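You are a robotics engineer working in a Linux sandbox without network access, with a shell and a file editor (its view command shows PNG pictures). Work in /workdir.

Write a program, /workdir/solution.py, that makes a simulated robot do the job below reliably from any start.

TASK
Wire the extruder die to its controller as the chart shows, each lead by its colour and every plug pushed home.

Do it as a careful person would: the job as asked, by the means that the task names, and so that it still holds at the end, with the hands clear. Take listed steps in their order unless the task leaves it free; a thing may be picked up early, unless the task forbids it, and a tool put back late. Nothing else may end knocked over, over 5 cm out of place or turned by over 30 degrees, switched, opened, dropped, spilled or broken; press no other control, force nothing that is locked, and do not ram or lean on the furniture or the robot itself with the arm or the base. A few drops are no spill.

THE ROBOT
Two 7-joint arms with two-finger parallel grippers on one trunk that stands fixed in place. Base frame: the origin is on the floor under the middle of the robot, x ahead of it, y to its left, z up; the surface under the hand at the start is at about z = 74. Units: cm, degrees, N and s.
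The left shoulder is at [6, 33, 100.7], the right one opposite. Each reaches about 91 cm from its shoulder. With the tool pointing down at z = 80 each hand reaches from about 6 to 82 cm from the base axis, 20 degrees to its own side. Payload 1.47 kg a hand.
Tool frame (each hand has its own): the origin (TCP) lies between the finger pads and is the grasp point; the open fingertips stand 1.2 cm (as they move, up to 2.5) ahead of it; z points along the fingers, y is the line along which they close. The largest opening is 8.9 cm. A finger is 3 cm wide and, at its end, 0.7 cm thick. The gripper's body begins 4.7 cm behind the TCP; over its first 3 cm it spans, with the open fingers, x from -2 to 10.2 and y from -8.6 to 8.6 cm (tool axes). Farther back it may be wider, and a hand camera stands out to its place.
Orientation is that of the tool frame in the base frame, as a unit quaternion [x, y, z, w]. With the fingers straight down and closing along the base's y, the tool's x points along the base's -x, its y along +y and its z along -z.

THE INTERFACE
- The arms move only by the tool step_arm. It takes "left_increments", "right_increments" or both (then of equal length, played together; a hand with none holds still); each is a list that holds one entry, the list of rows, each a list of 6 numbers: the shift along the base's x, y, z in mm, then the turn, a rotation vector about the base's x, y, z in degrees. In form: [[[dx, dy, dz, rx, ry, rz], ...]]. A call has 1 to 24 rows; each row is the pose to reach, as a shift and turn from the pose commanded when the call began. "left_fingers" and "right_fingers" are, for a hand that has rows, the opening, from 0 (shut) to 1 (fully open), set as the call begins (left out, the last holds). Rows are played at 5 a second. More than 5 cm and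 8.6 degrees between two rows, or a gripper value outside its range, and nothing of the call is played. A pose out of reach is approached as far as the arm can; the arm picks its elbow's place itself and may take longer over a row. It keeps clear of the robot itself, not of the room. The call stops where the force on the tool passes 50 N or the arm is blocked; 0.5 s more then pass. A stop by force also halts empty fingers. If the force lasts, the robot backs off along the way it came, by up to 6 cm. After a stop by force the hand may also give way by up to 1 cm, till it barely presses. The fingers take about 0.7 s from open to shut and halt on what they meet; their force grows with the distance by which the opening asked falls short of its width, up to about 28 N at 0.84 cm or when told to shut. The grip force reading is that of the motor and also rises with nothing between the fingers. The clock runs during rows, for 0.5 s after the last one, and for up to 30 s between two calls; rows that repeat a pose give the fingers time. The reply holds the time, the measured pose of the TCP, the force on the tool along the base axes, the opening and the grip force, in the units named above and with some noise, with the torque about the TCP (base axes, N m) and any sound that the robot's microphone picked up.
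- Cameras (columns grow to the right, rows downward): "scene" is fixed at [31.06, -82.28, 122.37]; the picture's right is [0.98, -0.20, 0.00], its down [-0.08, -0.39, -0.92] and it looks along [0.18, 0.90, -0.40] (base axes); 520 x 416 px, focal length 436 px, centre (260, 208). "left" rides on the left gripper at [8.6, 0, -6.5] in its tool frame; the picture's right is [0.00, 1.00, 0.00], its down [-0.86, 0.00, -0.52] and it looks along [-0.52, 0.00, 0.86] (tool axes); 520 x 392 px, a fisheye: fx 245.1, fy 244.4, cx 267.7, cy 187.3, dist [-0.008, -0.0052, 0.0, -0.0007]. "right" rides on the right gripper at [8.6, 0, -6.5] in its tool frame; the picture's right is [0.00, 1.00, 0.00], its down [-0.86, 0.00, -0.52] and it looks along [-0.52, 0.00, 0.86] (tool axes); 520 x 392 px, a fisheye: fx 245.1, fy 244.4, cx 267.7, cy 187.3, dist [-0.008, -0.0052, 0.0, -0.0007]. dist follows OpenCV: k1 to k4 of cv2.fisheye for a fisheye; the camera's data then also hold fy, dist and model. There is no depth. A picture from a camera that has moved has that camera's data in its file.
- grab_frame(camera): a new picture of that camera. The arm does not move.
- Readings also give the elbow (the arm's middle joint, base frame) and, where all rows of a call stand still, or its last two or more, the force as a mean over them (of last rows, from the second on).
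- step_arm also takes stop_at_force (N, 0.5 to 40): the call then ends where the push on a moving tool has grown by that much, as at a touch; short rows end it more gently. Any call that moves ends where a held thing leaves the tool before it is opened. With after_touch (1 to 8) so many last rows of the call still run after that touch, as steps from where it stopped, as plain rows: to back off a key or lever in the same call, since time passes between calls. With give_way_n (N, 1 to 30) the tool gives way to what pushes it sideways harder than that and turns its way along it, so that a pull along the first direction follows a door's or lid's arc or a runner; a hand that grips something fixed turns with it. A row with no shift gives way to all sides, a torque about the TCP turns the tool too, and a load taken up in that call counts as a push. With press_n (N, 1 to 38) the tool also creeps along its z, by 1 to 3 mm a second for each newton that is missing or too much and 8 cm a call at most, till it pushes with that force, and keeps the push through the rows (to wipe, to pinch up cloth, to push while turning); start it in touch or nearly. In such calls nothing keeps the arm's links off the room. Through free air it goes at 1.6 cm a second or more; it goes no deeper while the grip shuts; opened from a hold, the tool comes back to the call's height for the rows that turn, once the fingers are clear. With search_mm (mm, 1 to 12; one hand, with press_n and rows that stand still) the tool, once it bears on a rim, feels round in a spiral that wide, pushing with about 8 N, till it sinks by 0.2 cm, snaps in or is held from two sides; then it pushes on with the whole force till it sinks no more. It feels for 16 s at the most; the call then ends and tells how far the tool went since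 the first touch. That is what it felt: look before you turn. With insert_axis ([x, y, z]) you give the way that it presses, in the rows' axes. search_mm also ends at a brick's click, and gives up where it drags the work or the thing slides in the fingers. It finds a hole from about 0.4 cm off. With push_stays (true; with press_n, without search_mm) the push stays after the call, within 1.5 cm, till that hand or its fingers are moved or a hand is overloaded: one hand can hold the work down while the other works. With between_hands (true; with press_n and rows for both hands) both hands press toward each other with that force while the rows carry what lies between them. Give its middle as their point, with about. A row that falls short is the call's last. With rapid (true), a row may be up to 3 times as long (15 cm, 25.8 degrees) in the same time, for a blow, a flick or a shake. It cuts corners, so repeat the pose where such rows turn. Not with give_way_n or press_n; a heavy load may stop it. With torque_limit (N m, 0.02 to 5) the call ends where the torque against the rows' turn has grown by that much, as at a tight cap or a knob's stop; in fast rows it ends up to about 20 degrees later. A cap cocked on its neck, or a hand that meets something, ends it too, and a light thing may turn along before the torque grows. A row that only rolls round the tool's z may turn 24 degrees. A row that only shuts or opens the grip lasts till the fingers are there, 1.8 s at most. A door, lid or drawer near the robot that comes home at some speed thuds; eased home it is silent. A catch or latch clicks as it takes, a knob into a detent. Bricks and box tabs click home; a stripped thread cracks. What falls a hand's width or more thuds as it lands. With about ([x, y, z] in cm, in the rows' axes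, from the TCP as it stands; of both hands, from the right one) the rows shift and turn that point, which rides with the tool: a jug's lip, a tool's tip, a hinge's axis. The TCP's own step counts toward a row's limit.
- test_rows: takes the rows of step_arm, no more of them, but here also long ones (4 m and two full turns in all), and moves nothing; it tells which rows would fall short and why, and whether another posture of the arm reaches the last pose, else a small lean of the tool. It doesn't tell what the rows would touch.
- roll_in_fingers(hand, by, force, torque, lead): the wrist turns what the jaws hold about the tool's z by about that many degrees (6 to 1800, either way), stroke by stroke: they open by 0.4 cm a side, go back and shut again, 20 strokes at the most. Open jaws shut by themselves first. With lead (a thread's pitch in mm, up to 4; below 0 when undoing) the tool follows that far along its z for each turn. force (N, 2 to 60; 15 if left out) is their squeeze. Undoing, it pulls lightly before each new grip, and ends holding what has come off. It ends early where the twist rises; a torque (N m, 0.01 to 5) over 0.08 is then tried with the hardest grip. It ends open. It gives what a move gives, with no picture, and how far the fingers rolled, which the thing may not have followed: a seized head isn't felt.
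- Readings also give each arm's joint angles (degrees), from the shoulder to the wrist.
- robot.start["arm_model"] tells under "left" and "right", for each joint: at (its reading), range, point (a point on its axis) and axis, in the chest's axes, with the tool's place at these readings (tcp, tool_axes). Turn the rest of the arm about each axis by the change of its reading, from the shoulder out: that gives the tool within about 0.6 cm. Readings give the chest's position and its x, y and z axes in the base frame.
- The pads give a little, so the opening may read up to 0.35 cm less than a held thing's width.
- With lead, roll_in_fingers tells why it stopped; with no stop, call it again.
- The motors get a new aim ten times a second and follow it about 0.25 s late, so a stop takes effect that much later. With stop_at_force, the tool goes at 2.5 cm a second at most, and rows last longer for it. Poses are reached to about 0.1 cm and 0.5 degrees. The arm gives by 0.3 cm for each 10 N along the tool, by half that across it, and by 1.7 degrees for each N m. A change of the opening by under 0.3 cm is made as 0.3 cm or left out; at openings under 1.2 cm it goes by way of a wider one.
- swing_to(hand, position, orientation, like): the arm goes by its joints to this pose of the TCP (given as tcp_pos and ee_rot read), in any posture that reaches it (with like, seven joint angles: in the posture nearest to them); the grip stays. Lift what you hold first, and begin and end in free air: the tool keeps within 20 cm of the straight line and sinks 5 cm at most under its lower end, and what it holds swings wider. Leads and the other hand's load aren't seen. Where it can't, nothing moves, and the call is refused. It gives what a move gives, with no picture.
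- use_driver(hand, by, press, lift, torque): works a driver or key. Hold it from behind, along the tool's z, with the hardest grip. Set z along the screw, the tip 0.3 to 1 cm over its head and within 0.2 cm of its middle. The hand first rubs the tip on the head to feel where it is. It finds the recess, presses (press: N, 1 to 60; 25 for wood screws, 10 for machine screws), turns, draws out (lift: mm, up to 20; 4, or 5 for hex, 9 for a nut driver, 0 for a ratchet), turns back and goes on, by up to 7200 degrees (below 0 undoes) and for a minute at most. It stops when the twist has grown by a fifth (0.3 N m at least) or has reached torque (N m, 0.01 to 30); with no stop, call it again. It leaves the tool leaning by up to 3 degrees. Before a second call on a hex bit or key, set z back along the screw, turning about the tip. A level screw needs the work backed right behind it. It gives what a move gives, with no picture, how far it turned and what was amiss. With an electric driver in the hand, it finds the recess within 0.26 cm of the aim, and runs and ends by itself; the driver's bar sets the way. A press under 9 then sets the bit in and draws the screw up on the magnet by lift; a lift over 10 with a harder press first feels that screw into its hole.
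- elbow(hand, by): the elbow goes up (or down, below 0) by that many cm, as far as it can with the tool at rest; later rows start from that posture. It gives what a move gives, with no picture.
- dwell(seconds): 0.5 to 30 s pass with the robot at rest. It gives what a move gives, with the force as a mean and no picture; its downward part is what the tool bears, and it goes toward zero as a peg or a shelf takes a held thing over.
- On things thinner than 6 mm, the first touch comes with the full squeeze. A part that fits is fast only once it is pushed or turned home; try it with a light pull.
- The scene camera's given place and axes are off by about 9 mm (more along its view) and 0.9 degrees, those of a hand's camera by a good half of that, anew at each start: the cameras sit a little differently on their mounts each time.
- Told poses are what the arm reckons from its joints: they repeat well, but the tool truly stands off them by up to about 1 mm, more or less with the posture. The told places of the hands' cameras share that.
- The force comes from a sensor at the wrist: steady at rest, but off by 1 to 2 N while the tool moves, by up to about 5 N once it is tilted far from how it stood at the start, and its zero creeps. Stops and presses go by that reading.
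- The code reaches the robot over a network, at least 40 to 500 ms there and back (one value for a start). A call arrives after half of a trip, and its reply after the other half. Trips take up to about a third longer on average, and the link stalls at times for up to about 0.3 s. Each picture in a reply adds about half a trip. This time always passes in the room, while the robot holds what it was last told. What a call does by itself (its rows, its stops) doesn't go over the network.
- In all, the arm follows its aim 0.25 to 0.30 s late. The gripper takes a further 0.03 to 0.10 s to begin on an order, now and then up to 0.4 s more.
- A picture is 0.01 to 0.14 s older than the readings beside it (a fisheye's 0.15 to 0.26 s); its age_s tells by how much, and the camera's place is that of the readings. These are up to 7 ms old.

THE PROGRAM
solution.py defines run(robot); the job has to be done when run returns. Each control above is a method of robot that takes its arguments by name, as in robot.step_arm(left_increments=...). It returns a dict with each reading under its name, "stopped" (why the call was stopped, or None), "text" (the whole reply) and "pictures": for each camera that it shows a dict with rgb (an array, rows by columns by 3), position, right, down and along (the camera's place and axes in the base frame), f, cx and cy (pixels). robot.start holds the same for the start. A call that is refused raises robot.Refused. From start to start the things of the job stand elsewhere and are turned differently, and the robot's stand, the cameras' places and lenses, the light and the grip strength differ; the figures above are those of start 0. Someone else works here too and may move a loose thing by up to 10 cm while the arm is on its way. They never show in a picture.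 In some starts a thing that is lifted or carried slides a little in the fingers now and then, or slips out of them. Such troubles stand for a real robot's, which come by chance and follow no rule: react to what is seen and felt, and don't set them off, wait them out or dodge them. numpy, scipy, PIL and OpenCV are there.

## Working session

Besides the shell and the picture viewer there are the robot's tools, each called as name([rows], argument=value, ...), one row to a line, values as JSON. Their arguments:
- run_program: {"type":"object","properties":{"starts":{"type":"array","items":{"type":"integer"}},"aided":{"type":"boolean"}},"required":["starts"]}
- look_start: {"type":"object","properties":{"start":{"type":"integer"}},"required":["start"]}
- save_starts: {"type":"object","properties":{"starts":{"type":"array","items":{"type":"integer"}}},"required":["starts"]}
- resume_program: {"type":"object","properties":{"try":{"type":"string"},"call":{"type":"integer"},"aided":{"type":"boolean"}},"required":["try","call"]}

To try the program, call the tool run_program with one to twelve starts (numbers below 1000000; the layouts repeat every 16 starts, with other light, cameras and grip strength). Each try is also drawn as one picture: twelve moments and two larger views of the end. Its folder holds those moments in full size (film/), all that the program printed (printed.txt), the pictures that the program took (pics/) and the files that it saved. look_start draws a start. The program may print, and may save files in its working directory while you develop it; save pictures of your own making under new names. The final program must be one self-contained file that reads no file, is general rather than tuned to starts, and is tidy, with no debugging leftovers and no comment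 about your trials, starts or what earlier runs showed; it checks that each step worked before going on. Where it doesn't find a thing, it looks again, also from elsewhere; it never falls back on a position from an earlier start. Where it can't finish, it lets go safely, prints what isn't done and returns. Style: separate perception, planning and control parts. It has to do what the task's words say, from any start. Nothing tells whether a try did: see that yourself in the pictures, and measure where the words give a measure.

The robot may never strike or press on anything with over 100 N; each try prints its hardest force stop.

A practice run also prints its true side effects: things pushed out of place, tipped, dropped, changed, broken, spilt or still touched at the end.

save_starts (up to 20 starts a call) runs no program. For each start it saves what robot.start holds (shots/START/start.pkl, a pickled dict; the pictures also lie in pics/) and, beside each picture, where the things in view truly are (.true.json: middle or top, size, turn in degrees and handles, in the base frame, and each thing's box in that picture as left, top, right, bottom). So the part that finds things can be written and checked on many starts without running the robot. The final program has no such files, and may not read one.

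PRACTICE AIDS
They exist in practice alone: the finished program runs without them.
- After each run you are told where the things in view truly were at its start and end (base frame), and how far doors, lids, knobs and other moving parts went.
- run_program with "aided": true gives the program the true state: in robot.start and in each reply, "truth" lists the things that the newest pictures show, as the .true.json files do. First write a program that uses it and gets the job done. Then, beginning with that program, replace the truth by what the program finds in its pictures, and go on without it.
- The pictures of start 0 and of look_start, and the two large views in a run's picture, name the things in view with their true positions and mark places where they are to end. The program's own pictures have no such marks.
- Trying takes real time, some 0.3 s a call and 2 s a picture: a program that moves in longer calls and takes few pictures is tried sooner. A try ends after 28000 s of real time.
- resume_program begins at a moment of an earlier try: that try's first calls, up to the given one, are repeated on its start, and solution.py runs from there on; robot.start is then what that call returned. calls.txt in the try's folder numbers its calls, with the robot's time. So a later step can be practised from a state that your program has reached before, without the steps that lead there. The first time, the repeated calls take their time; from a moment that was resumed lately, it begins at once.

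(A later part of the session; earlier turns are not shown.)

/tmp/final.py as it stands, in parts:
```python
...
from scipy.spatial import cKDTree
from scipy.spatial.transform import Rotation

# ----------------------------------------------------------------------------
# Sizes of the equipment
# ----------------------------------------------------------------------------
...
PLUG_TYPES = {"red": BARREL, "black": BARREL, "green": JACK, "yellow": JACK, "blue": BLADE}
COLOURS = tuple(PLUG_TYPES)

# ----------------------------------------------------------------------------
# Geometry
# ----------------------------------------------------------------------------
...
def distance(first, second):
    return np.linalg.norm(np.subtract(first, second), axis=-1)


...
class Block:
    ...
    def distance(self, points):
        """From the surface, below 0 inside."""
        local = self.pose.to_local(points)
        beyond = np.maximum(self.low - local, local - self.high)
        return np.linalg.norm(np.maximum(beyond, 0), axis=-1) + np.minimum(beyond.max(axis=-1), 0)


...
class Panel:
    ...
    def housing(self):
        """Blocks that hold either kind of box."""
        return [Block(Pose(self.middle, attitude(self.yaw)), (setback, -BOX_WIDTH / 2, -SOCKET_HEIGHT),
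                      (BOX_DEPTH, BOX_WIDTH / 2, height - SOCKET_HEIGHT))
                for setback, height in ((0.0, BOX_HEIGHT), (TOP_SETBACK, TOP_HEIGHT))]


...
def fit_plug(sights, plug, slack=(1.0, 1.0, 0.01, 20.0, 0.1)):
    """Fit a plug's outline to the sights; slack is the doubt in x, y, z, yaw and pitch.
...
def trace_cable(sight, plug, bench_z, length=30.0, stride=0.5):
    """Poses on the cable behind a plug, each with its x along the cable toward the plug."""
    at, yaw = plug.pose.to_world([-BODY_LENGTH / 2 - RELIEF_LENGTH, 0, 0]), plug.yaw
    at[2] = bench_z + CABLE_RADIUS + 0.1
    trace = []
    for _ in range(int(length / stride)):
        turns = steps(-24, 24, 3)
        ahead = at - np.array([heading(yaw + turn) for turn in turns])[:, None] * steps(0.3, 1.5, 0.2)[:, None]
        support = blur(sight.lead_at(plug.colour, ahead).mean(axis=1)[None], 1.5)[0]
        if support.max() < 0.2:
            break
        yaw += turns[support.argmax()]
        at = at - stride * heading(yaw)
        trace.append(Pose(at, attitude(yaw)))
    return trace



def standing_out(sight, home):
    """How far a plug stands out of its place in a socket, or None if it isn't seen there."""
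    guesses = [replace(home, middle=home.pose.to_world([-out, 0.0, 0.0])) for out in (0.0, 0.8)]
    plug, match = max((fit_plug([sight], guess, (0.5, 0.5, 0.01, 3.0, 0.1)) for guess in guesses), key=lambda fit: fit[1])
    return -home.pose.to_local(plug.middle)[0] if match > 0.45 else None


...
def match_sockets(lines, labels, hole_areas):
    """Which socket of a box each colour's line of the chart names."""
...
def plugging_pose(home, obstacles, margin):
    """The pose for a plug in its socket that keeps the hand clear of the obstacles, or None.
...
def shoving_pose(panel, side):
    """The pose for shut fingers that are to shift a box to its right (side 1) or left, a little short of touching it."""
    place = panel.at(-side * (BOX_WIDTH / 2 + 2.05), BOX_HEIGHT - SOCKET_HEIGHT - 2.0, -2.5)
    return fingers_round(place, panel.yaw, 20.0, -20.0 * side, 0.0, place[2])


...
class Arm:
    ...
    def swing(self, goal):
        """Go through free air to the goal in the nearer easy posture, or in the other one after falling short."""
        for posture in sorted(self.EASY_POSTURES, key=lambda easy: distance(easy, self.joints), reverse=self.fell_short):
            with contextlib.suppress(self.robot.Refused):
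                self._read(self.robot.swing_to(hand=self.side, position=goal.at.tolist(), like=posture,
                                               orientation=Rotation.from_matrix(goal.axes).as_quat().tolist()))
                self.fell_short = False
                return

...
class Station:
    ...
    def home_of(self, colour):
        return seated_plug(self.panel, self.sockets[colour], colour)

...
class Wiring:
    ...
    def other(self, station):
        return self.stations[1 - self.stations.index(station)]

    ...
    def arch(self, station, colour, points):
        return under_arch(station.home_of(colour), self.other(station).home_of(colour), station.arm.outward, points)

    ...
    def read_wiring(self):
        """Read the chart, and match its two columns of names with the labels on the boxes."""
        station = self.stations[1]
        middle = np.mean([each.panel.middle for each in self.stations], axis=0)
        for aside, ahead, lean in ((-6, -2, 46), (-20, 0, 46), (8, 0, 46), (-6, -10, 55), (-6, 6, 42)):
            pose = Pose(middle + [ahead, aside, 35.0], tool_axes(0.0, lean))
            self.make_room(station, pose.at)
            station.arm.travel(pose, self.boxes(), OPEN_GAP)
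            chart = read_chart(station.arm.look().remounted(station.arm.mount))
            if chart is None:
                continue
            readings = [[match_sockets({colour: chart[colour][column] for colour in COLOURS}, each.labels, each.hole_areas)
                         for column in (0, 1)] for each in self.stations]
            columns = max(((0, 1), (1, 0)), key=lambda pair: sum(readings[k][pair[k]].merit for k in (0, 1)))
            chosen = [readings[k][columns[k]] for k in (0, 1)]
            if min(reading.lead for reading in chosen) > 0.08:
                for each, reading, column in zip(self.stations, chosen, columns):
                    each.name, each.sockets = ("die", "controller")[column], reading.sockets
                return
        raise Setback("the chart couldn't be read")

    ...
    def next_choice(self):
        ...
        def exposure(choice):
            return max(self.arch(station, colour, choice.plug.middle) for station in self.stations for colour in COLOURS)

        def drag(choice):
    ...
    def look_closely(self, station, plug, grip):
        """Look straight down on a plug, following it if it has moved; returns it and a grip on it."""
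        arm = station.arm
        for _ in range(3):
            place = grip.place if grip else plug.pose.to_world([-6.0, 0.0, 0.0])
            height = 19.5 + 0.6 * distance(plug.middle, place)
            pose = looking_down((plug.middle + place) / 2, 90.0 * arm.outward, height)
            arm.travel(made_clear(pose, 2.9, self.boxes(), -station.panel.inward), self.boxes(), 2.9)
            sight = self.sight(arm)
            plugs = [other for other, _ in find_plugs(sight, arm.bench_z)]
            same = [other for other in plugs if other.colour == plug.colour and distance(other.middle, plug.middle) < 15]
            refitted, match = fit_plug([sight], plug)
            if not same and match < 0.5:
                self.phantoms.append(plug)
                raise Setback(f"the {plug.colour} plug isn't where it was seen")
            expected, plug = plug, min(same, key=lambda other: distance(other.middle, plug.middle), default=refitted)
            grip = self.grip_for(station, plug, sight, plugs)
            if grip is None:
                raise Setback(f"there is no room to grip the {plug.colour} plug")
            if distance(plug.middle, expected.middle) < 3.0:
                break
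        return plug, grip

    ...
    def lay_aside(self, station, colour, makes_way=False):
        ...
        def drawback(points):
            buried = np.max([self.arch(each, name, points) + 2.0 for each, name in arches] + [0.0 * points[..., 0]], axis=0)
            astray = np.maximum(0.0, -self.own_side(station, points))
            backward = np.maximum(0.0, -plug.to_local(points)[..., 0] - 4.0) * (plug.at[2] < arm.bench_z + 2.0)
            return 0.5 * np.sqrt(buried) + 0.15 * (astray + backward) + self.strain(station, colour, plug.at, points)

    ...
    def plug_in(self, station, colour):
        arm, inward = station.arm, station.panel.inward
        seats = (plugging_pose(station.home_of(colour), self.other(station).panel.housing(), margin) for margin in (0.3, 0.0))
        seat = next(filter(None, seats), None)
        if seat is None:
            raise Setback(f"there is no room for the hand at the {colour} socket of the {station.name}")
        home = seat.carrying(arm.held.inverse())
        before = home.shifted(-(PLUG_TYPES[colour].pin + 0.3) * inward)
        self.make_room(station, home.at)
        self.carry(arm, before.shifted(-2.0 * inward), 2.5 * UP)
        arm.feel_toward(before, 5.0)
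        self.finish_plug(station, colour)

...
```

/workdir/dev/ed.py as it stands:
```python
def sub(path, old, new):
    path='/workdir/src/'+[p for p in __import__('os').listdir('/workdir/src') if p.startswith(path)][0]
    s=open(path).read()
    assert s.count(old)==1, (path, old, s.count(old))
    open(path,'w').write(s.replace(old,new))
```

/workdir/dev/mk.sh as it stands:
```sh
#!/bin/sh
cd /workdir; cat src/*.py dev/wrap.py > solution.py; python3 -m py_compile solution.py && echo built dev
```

```bash
cd /workdir && cat > /tmp/e1.py <<'EOF'
from ed import sub
sub('c','''    return trace



def standing_out''','''    return trace


def standing_out''')
sub('c','''    plug, match = max((fit_plug([sight], guess, (0.5, 0.5, 0.01, 3.0, 0.1)) for guess in guesses), key=lambda fit: fit[1])
''','''    fits = [fit_plug([sight], guess, (0.5, 0.5, 0.01, 3.0, 0.1)) for guess in guesses]
    plug, match = max(fits, key=lambda fit: fit[1])
''')
sub('e','''"""The pose for shut fingers that are to shift a box to its right (side 1) or left, a little short of touching it."""''',
 '''"""The pose for shut fingers that are to shift a box to its right (side 1) or left, just short of a touch."""''')
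sub('f','''        for posture in sorted(self.EASY_POSTURES, key=lambda easy: distance(easy, self.joints), reverse=self.fell_short):
''','''        postures = sorted(self.EASY_POSTURES, key=lambda easy: distance(easy, self.joints), reverse=self.fell_short)
        for posture in postures:
''')
sub('g','''            readings = [[match_sockets({colour: chart[colour][column] for colour in COLOURS}, each.labels, each.hole_areas)
                         for column in (0, 1)] for each in self.stations]
''','''            names = [{colour: chart[colour][column] for colour in COLOURS} for column in (0, 1)]
            readings = [[match_sockets(lines, each.labels, each.hole_areas) for lines in names]
                        for each in self.stations]
''')
sub('g','''            return max(self.arch(station, colour, choice.plug.middle) for station in self.stations for colour in COLOURS)
''','''            return max(self.arch(each, colour, choice.plug.middle) for each in self.stations for colour in COLOURS)
''')
sub('g','''            same = [other for other in plugs if other.colour == plug.colour and distance(other.middle, plug.middle) < 15]
''','''            same = [other for other in plugs
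                    if other.colour == plug.colour and distance(other.middle, plug.middle) < 15]
''')
sub('g','''            buried = np.max([self.arch(each, name, points) + 2.0 for each, name in arches] + [0.0 * points[..., 0]], axis=0)
''','''            depths = [self.arch(each, name, points) + 2.0 for each, name in arches]
            buried = np.max([*depths, np.zeros(points.shape[:-1])], axis=0)
''')
sub('g','''        seats = (plugging_pose(station.home_of(colour), self.other(station).panel.housing(), margin) for margin in (0.3, 0.0))
''','''        neighbour = self.other(station).panel.housing()
        seats = (plugging_pose(station.home_of(colour), neighbour, margin) for margin in (0.3, 0.0))
''')
sub('a','''from scipy.spatial.transform import Rotation

# ---''','''from scipy.spatial.transform import Rotation


# ---''')
sub('a','''COLOURS = tuple(PLUG_TYPES)

# ---''','''COLOURS = tuple(PLUG_TYPES)


# ---''')
EOF
PYTHONPATH=dev python3 /tmp/e1.py; cat src/*.py > /tmp/final.py; python3 dev/lint.py /tmp/final.py; sh dev/mk.sh; cat dev/sum.sh; ls runs | tail -5; df -h /workdir | tail -1
```

```text
long fn next_choice 44
built dev
#!/bin/sh
# compact summary of a run's log
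for d in "$@"; do echo "## $d"; python3 - "$d" <<'EOT'
import sys,re
L=open(f'/workdir/runs/{sys.argv[1]}/log.txt').read().split('\n'); out=''; call=''; outs=[]
for l in L:
    m=re.match(r'\s*(\d+) ',l)
    if m: call=m.group(1)
    if l.startswith('=== NEXT'):
        m=re.match(r"=== NEXT \('(\w)\w+', '(\w+) \[(.*?)\] y(\S+)",l)
        out+=f'\n{call} '+(f'{m.group(1)} {m.group(2)[:3]} '+','.join('%.0f'%float(x) for x in m.group(3).split()[:2])+f' y{m.group(4)}' if m else 'None')+' WAY'*('MAKEWAY' in l)
    elif l.startswith('--- CLOSE'):
        m=re.search(r'(\w+) gap(\S+) w(\S+) c(\S+) y(\S+) roll(\S+)',l)
        if m.group(1)!='exact': out+=f' {m.group(1)}(c{m.group(4)} r{m.group(6)})'
    elif l.startswith('--- PUSH'):
        m=re.search(r'(True|False) off \[(.*?)\]',l); out+=(' OK ' if m.group(1)=='True' else ' FAIL ')+(','.join('%.2f'%float(x) for x in m.group(2).split()) if m.group(1)!='True' or max(abs(float(x)) for x in m.group(2).split())>0.2 else '')
    elif l.startswith('--- LAY'): out+=' lay'+','.join('%.0f'%float(x) for x in re.search(r'to \[(.*?)\]',l).group(1).split()[:2])
    elif l.startswith('--- OUT'): out+=f' [{l.split()[2][:3]} {l.split()[3]}]'
    elif l.startswith('>>>'): out+=f' <{call} '+l[4:110].replace('Trying again: ','')+'>'
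    elif l.startswith('    track'):
        v=[float(x) for x in re.findall(r'-?\d+\.?\d*',l)]
        if v[0]<0.75 or max(abs(v[1]),abs(v[2]))>0.25 or abs(v[4])>1.2: out+=f' TRACK{v[0]},{v[1]},{v[2]},{v[4]}'
    elif l.startswith(('END','Traceback','  File')) or 'Error' in l: out+='\n'+l
    if 'heard' in l and 'snap' not in l: out+=f' {call}:'+l[l.index('heard'):][:20]
    if 'passed its limit' in l and m: out+=f' {call}:HARDSTOP'
    if 'swing_to' in l: out+=f' {call}:swing'
    if m and 'pres=' in l and 'sank' not in l: out+=' (nosink)'
print(out.strip())
EOT
done
032_start123
032_start126
032_start127
032_start165
032_start173
/dev/vda        252G  3.9G   78G   5% /
```

```bash
cd /workdir && cp -r src bak/src_033 && cat src/*.py > solution.py && python3 -m py_compile solution.py && echo ok && grep -n "open(\|pickle\|imwrite" solution.py
```

```text
ok
```

run_program(starts=[128,129,130,131,132,135,140,142])

```text
start 128: the program ran to its end; ended at 530 s after 259 calls; force stops 0; side effects: none; picture: runs/033_start128/film.png
truly, at the start (base frame, cm): yellow lead middle [31.9, 10.9, 74.3]; yellow plug middle [30.3, 37.2, 74.6], turned 3.0 degrees; yellow plug middle [33.2, -15.4, 74.6], turned -179.0 degrees; red lead middle [32.9, 0.4, 74.4]; red plug middle [28.3, 26.3, 74.6], turned 7.0 degrees; red plug middle [34.7, -25.4, 74.6], turned -173.0 degrees; blue lead middle [32.3, -6.1, 74.2]; blue plug middle [27.7, 19.0, 74.6], turned 4.0 degrees; blue plug middle [38.6, -31.1, 74.6], turned -168.0 degrees; green lead middle [49.8, 12.0, 74.2]; green plug middle [48.0, 38.2, 74.6], turned 4.0 degrees; green plug middle [51.8, -14.2, 74.6], turned -176.0 degrees; black lead middle [38.8, -2.4, 74.2]; black plug middle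 [35.0, 23.4, 74.6], turned 9.0 degrees; black plug middle [42.8, -28.2, 74.6], turned -171.0 degrees; heater controller middle [62.8, -11.9, 81.2], turned -96.0 degrees
truly, at the end (base frame, cm): yellow lead middle [42.5, 3.3, 76.1]; yellow plug middle [54.2, 16.9, 78.9], turned -85.0 degrees; yellow plug middle [55.2, -11.2, 78.9], turned -95.0 degrees; red lead middle [43.5, 11.1, 76.4]; red plug middle [52.9, 28.8, 78.9], turned -84.0 degrees; red plug middle [55.3, -7.2, 78.9], turned -95.0 degrees; blue lead middle [43.1, -3.0, 76.2]; blue plug middle [54.3, 12.9, 78.9], turned -85.0 degrees; blue plug middle [54.1, -19.1, 78.9], turned -96.0 degrees; green lead middle [45.5, 4.6, 76.0]; green plug middle [53.5, 24.9, 78.9], turned -84.0 degrees; green plug middle [54.8, -15.1, 78.9], turned -96.0 degrees; black lead middle [42.9, 10.1, 76.1]; black plug middle [53.6, 20.9, 78.9], turned -86.0 degrees; black plug middle [55.7, -3.2, 78.9], turned -96.0 degrees; heater controller middle [62.8, -11.9, 81.2], turned -96.0 degrees

start 129: the program ran to its end; ended at 599 s after 284 calls; force stops 0; side effects: none; picture: runs/033_start129/film.png
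truly, at the start (base frame, cm): yellow lead middle [28.1, 1.8, 74.2]; yellow plug middle [31.4, 27.7, 74.6], turned -4.0 degrees; yellow plug middle [24.6, -24.4, 74.6], turned 172.0 degrees; red lead middle [30.4, 1.7, 74.3]; red plug middle [27.4, 27.4, 74.6], turned -1.0 degrees; red plug middle [31.9, -24.1, 74.6], turned -178.0 degrees; blue lead middle [43.5, 6.4, 74.2]; blue plug middle [39.5, 32.2, 74.6], turned 9.0 degrees; blue plug middle [47.5, -19.3, 74.6], turned -171.0 degrees; green lead middle [49.6, 1.9, 74.3]; green plug middle [46.5, 27.6, 74.6], turned 3.0 degrees; green plug middle [55.3, -23.7, 74.6], turned -171.0 degrees; black lead middle [49.8, 12.8, 74.3]; black plug middle [48.4, 38.7, 74.6], turned 5.0 degrees; black plug middle [54.2, -11.8, 74.6], turned -148.0 degrees; heater controller middle [64.8, -5.3, 81.2], turned -95.0 degrees
truly, at the end (base frame, cm): yellow lead middle [42.3, 8.5, 76.3]; yellow plug middle [52.9, 19.3, 78.9], turned -86.0 degrees; yellow plug middle [57.1, -4.5, 78.9], turned -96.0 degrees; red lead middle [43.9, 12.6, 76.8]; red plug middle [51.8, 31.2, 78.9], turned -86.0 degrees; red plug middle [57.3, -0.5, 78.9], turned -95.0 degrees; blue lead middle [42.7, 1.9, 76.0]; blue plug middle [52.9, 15.3, 78.9], turned -86.0 degrees; blue plug middle [56.1, -12.4, 78.9], turned -96.0 degrees; green lead middle [44.5, 8.8, 76.0]; green plug middle [52.3, 27.3, 78.9], turned -86.0 degrees; green plug middle [56.8, -8.5, 78.9], turned -96.0 degrees; black lead middle [42.7, 14.0, 76.2]; black plug middle [52.4, 23.3, 78.9], turned -86.0 degrees; black plug middle [57.7, 3.5, 78.9], turned -95.0 degrees; heater controller middle [64.8, -5.3, 81.2], turned -95.0 degrees

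start 130: the program ran to its end; ended at 638 s after 300 calls; force stops 0; side effects: none; picture: runs/033_start130/film.png
truly, at the start (base frame, cm): yellow lead middle [36.1, 13.1, 74.2]; yellow plug middle [33.7, 39.2, 74.6], turned 5.0 degrees; yellow plug middle [38.6, -13.0, 74.6], turned -177.0 degrees; red lead middle [40.8, 20.2, 74.3]; red plug middle [45.8, 45.3, 74.6], turned -10.0 degrees; red plug middle [36.3, -4.7, 74.6], turned 179.0 degrees; blue lead middle [54.0, 12.4, 74.5]; blue plug middle [50.7, 38.7, 74.6], turned 12.0 degrees; blue plug middle [61.9, -12.1, 74.6], turned -169.0 degrees; green lead middle [61.2, 26.1, 74.3]; green plug middle [64.7, 52.1, 74.6], turned -8.0 degrees; green plug middle [55.3, 0.8, 74.6], turned 171.0 degrees; black lead middle [59.2, 24.0, 74.2]; black plug middle [58.5, 49.8, 74.6], turned -1.0 degrees; black plug middle [58.9, -1.9, 74.6], turned 165.0 degrees; heater controller middle [73.0, 5.3, 81.2], turned -97.0 degrees
truly, at the end (base frame, cm): yellow lead middle [52.4, 20.5, 76.3]; yellow plug middle [64.3, 32.9, 78.9], turned -98.0 degrees; yellow plug middle [65.3, 6.2, 78.9], turned -97.0 degrees; red lead middle [54.9, 28.1, 76.9]; red plug middle [65.6, 44.8, 78.9], turned -96.0 degrees; red plug middle [65.6, 10.3, 78.9], turned -98.0 degrees; blue lead middle [52.8, 13.3, 76.0]; blue plug middle [63.5, 29.0, 78.9], turned -97.0 degrees; blue plug middle [64.1, -1.7, 78.9], turned -97.0 degrees; green lead middle [56.1, 22.1, 76.0]; green plug middle [65.3, 40.8, 78.9], turned -97.0 degrees; green plug middle [64.9, 2.3, 78.9], turned -98.0 degrees; black lead middle [53.1, 27.0, 75.9]; black plug middle [64.5, 36.9, 78.9], turned -98.0 degrees; black plug middle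 [66.1, 14.2, 78.9], turned -97.0 degrees; heater controller middle [73.0, 5.3, 81.2], turned -97.0 degrees

start 131: the program ran to its end; ended at 610 s after 235 calls; force stops 0; side effects: none; picture: runs/033_start131/film.png
truly, at the start (base frame, cm): yellow lead middle [33.1, -2.7, 74.2]; yellow plug middle [28.2, 23.1, 74.6], turned 11.0 degrees; yellow plug middle [37.9, -28.6, 74.6], turned -169.0 degrees; red lead middle [42.3, 9.3, 74.2]; red plug middle [42.2, 35.4, 74.6], turned 0.0 degrees; red plug middle [42.4, -16.8, 74.6], turned -180.0 degrees; blue lead middle [46.7, 0.9, 74.2]; blue plug middle [45.5, 27.0, 74.6], turned 3.0 degrees; blue plug middle [48.1, -25.1, 74.6], turned -177.0 degrees; green lead middle [51.4, 4.7, 74.3]; green plug middle [50.7, 30.8, 74.6], turned 1.0 degrees; green plug middle [52.3, -21.2, 74.6], turned -177.0 degrees; black lead middle [54.0, 13.8, 74.3]; black plug middle [54.2, 39.3, 74.6], turned -2.0 degrees; black plug middle [53.1, -11.6, 74.6], turned -178.0 degrees; heater controller middle [65.1, -6.7, 81.2], turned -87.0 degrees
truly, at the end (base frame, cm): yellow lead middle [47.9, 9.2, 76.2]; yellow plug middle [60.7, 23.9, 78.9], turned -104.0 degrees; yellow plug middle [57.5, -7.1, 78.9], turned -87.0 degrees; red lead middle [51.6, 17.1, 77.5]; red plug middle [63.4, 35.6, 78.9], turned -104.0 degrees; red plug middle [57.0, -3.1, 78.9], turned -88.0 degrees; blue lead middle [48.7, 3.5, 76.1]; blue plug middle [59.5, 20.0, 78.9], turned -104.0 degrees; blue plug middle [57.6, -15.1, 78.9], turned -88.0 degrees; green lead middle [53.9, 10.9, 77.1]; green plug middle [62.6, 31.6, 78.9], turned -103.0 degrees; green plug middle [57.6, -11.1, 78.9], turned -88.0 degrees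; black lead middle [48.3, 16.0, 75.8]; black plug middle [61.5, 27.8, 78.9], turned -104.0 degrees; black plug middle [56.9, 0.9, 78.9], turned -87.0 degrees; heater controller middle [65.2, -6.7, 81.2], turned -87.0 degrees

start 132: the program ran to its end; ended at 855 s after 341 calls; force stops 0; side effects: none; picture: runs/033_start132/film.png
truly, at the start (base frame, cm): yellow lead middle [38.7, -5.4, 74.2]; yellow plug middle [43.0, 20.5, 74.6], turned -8.0 degrees; yellow plug middle [34.4, -31.4, 74.6], turned 171.0 degrees; red lead middle [42.7, 5.5, 74.3]; red plug middle [39.2, 31.3, 74.6], turned 8.0 degrees; red plug middle [46.1, -20.4, 74.6], turned -173.0 degrees; blue lead middle [54.2, -3.3, 74.4]; blue plug middle [50.2, 22.4, 74.6], turned 10.0 degrees; blue plug middle [59.1, -28.9, 74.6], turned -170.0 degrees; green lead middle [53.1, -6.0, 74.2]; green plug middle [55.6, 20.2, 74.6], turned -5.0 degrees; green plug middle [50.6, -32.2, 74.6], turned 174.0 degrees; black lead middle [57.6, 6.2, 74.2]; black plug middle [56.7, 32.3, 74.6], turned 6.0 degrees; black plug middle [57.9, -19.9, 74.6], turned -179.0 degrees
truly, at the end (base frame, cm): yellow lead middle [50.4, -3.2, 75.9]; yellow plug middle [62.7, 9.6, 78.9], turned -90.0 degrees; yellow plug middle [62.5, -15.7, 78.9], turned -85.0 degrees; red lead middle [51.8, 4.3, 76.2]; red plug middle [62.6, 21.6, 78.9], turned -90.0 degrees; red plug middle [62.0, -11.7, 78.9], turned -86.0 degrees; blue lead middle [52.2, -6.5, 76.2]; blue plug middle [62.5, 5.6, 78.9], turned -90.0 degrees; blue plug middle [62.9, -23.6, 78.9], turned -85.0 degrees; green lead middle [53.4, -1.6, 76.0]; green plug middle [62.8, 17.6, 78.9], turned -90.0 degrees; green plug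 middle [62.8, -19.6, 78.9], turned -86.0 degrees; black lead middle [51.6, 4.2, 76.0]; black plug middle [62.5, 13.6, 78.9], turned -90.0 degrees; black plug middle [61.6, -7.7, 78.9], turned -85.0 degrees; heater controller middle [70.2, -15.0, 81.2], turned -85.0 degrees

start 135: the program ran to its end; ended at 606 s after 272 calls; force stops 0; side effects: none; picture: runs/033_start135/film.png
truly, at the start (base frame, cm): yellow lead middle [39.9, -7.2, 74.2]; yellow plug middle [38.4, 19.0, 74.6], turned 3.0 degrees; yellow plug middle [41.5, -33.5, 74.6], turned -177.0 degrees; red lead middle [47.4, 1.2, 74.2]; red plug middle [47.0, 27.3, 74.6], turned 1.0 degrees; red plug middle [47.9, -24.9, 74.6], turned -179.0 degrees; blue lead middle [51.1, -0.1, 74.2]; blue plug middle [50.3, 25.9, 74.6], turned 2.0 degrees; blue plug middle [52.1, -26.1, 74.6], turned -178.0 degrees; green lead middle [57.2, 6.7, 74.2]; green plug middle [57.0, 33.0, 74.6], turned 1.0 degrees; green plug middle [57.5, -19.6, 74.6], turned -179.0 degrees; black lead middle [60.3, -0.8, 74.2]; black plug middle [60.8, 25.3, 74.6], turned -1.0 degrees; black plug middle [60.0, -26.9, 74.6], turned 179.0 degrees; heater controller middle [72.5, -9.3, 81.2], turned -94.0 degrees
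truly, at the end (base frame, cm): yellow lead middle [51.7, 5.1, 76.3]; yellow plug middle [63.5, 18.1, 78.9], turned -96.0 degrees; yellow plug middle [64.8, -8.7, 78.9], turned -94.0 degrees; red lead middle [54.0, 12.7, 76.7]; red plug middle [64.3, 30.0, 78.9], turned -95.0 degrees; red plug middle [64.9, -4.7, 78.9], turned -94.0 degrees; blue lead middle [52.3, -0.7, 76.0]; blue plug middle [62.9, 14.1, 78.9], turned -95.0 degrees; blue plug middle [64.0, -16.7, 78.9], turned -94.0 degrees; green lead middle [54.9, 7.1, 76.1]; green plug middle [64.2, 26.0, 78.9], turned -95.0 degrees; green plug middle [64.5, -12.7, 78.9], turned -95.0 degrees; black lead middle [53.9, 8.8, 76.0]; black plug middle [63.6, 22.1, 78.9], turned -95.0 degrees; black plug middle [65.2, -0.7, 78.9], turned -93.0 degrees; heater controller middle [72.5, -9.3, 81.2], turned -94.0 degrees

start 140: the program ran to its end; ended at 590 s after 292 calls; force stops 0; side effects: none; picture: runs/033_start140/film.png
truly, at the start (base frame, cm): yellow lead middle [26.5, 9.3, 74.2]; yellow plug middle [25.2, 35.6, 74.6], turned 3.0 degrees; yellow plug middle [27.8, -17.0, 74.6], turned -177.0 degrees; red lead middle [41.7, 26.9, 74.4]; red plug middle [45.7, 52.3, 74.6], turned -9.0 degrees; red plug middle [38.8, 1.3, 74.6], turned 175.0 degrees; blue lead middle [44.2, 19.6, 74.3]; blue plug middle [46.5, 45.1, 74.6], turned -4.0 degrees; blue plug middle [42.2, -6.0, 74.6], turned 175.0 degrees; green lead middle [42.9, 9.0, 74.4]; green plug middle [47.1, 34.2, 74.6], turned -12.0 degrees; green plug middle [38.3, -16.2, 74.6], turned 168.0 degrees; black lead middle [51.3, 9.1, 74.2]; black plug middle [50.6, 35.2, 74.6], turned 2.0 degrees; black plug middle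 [52.1, -17.0, 74.6], turned -178.0 degrees; heater controller middle [60.9, 1.7, 81.2], turned -96.0 degrees
truly, at the end (base frame, cm): yellow lead middle [40.1, 14.3, 76.3]; yellow plug middle [53.0, 24.3, 78.9], turned -93.0 degrees; yellow plug middle [53.2, 2.5, 78.9], turned -96.0 degrees; red lead middle [41.5, 22.1, 76.0]; red plug middle [53.2, 36.2, 78.9], turned -92.0 degrees; red plug middle [53.4, 6.5, 78.9], turned -96.0 degrees; blue lead middle [42.3, 11.4, 75.9]; blue plug middle [52.6, 20.2, 78.9], turned -92.0 degrees; blue plug middle [52.1, -5.4, 78.9], turned -96.0 degrees; green lead middle [42.3, 14.6, 76.1]; green plug middle [53.3, 32.2, 78.9], turned 143.0 degrees; green plug middle [52.8, -1.5, 78.9], turned -111.0 degrees; black lead middle [41.9, 18.4, 76.5]; black plug middle [52.9, 28.3, 78.9], turned -92.0 degrees; black plug middle [53.8, 10.5, 78.9], turned -96.0 degrees; heater controller middle [60.9, 1.7, 81.2], turned -96.0 degrees

start 142: the program ran to its end; ended at 653 s after 301 calls; force stops 0; side effects: none; picture: runs/033_start142/film.png
truly, at the start (base frame, cm): yellow lead middle [39.0, -3.8, 74.3]; yellow plug middle [34.6, 22.1, 74.6], turned 10.0 degrees; yellow plug middle [43.5, -29.7, 74.6], turned -170.0 degrees; red lead middle [44.6, -11.9, 74.2]; red plug middle [48.5, 13.9, 74.6], turned -9.0 degrees; red plug middle [40.7, -37.7, 74.6], turned 171.0 degrees; blue lead middle [56.0, -3.7, 74.4]; blue plug middle [51.5, 20.8, 74.6], turned -5.0 degrees; blue plug middle [60.0, -28.4, 74.6], turned 168.0 degrees; green lead middle [56.3, -2.9, 74.3]; green plug middle [56.7, 23.3, 74.6], turned -1.0 degrees; green plug middle [56.2, -28.9, 74.6], turned -177.0 degrees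; black lead middle [54.5, -9.8, 74.3]; black plug middle [59.4, 15.6, 74.6], turned -4.0 degrees; black plug middle [49.1, -35.2, 74.6], turned 169.0 degrees; heater controller middle [74.5, -21.1, 81.2], turned -87.0 degrees
truly, at the end (base frame, cm): yellow lead middle [56.3, -4.8, 76.4]; yellow plug middle [67.8, 9.5, 78.9], turned -91.0 degrees; yellow plug middle [66.8, -21.5, 78.9], turned -87.0 degrees; red lead middle [58.0, 1.1, 76.7]; red plug middle [67.7, 21.5, 78.9], turned -88.0 degrees; red plug middle [66.4, -17.5, 78.9], turned -88.0 degrees; blue lead middle [57.3, -11.0, 76.7]; blue plug middle [67.5, 5.5, 78.9], turned -90.0 degrees; blue plug middle [67.0, -29.5, 79.0], turned -87.0 degrees; green lead middle [60.8, -4.1, 76.7]; green plug middle [67.9, 17.5, 78.9], turned -90.0 degrees; green plug middle [67.0, -25.4, 78.9], turned -88.0 degrees; black lead middle [55.6, -1.2, 75.8]; black plug middle [67.6, 13.5, 78.9], turned -90.0 degrees; black plug middle [66.1, -13.5, 78.9], turned -86.0 degrees; heater controller middle [74.5, -21.1, 81.2], turned -87.0 degrees
Trying again: the right hand was stopped with the plug: it fell short.
```

```bash
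cd /workdir; ls runs/033_start140 runs/033_start140/film; ls runs/033_start140/pics | tail -8; for d in runs/033_*; do echo $d $(cat $d/printed.txt | head -5); done
```

```text
runs/033_start140:
calls.txt
film
film.png
pics
printed.txt
solution.py

runs/033_start140/film:
00_0s.png
01_23s.png
02_45s.png
03_74s.png
04_101s.png
05_133s.png
06_170s.png
07_225s.png
08_284s.png
09_390s.png
10_485s.png
11_590s.png
327_left.json
327_left.png
329_left.json
329_left.png
332_right.json
332_right.png
334_right.json
334_right.png
runs/033_start128
runs/033_start129
runs/033_start130
runs/033_start131
runs/033_start132
runs/033_start135
runs/033_start140
runs/033_start142 Trying again: the right hand was stopped with the plug: it fell short.
```

View /workdir/runs/033_start140/film.png

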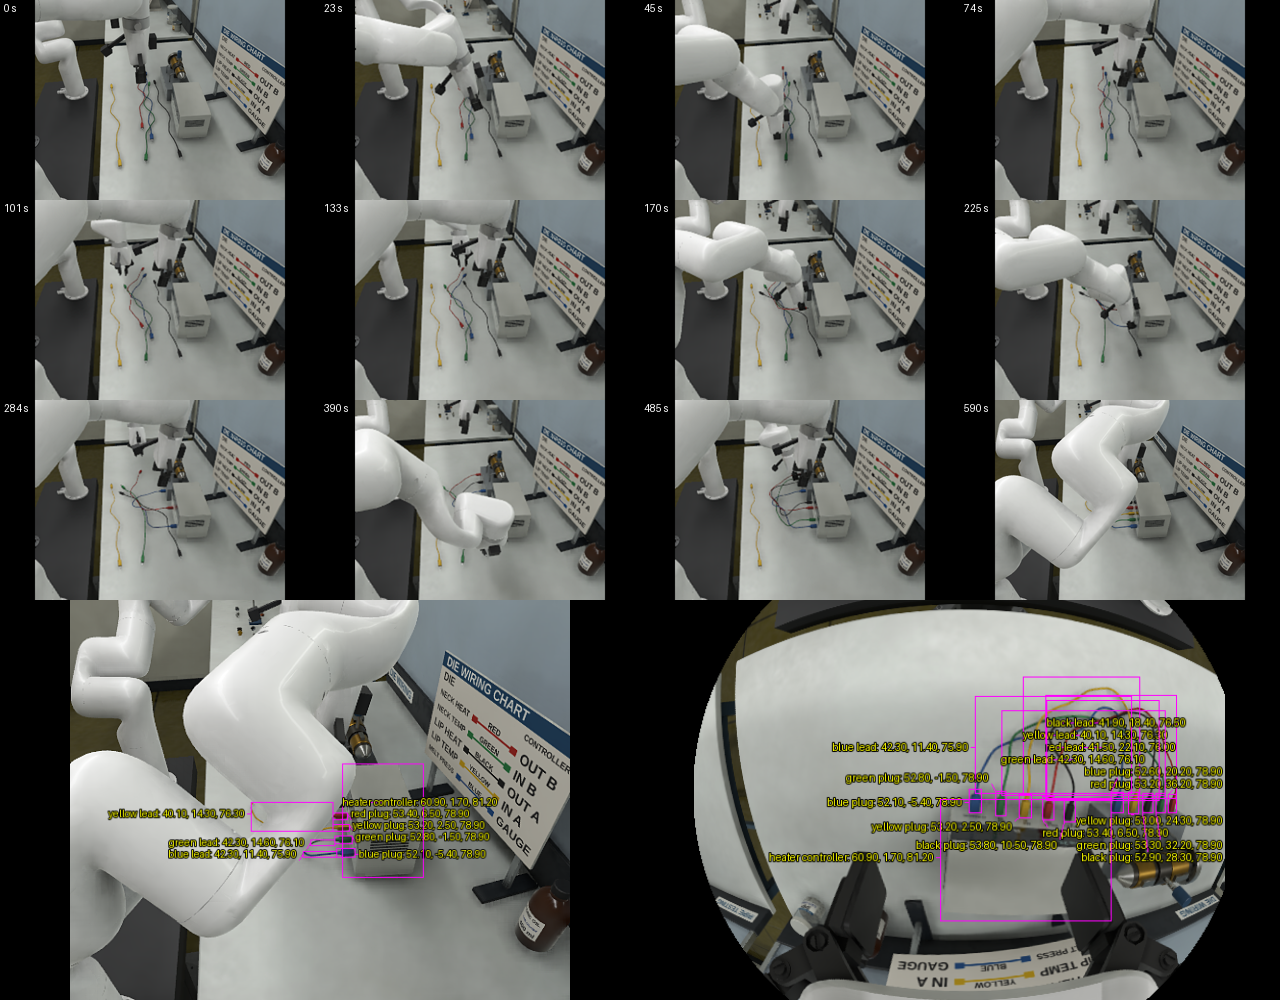

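```bash
cd /workdir && python3 -c "
import cv2,numpy as np
a=cv2.imread('runs/033_start140/pics/329_left.png');b=cv2.imread('runs/033_start140/pics/334_right.png')
cv2.imwrite('/tmp/v.png',np.hstack([a,b]))"
```

```text
(no output)
```

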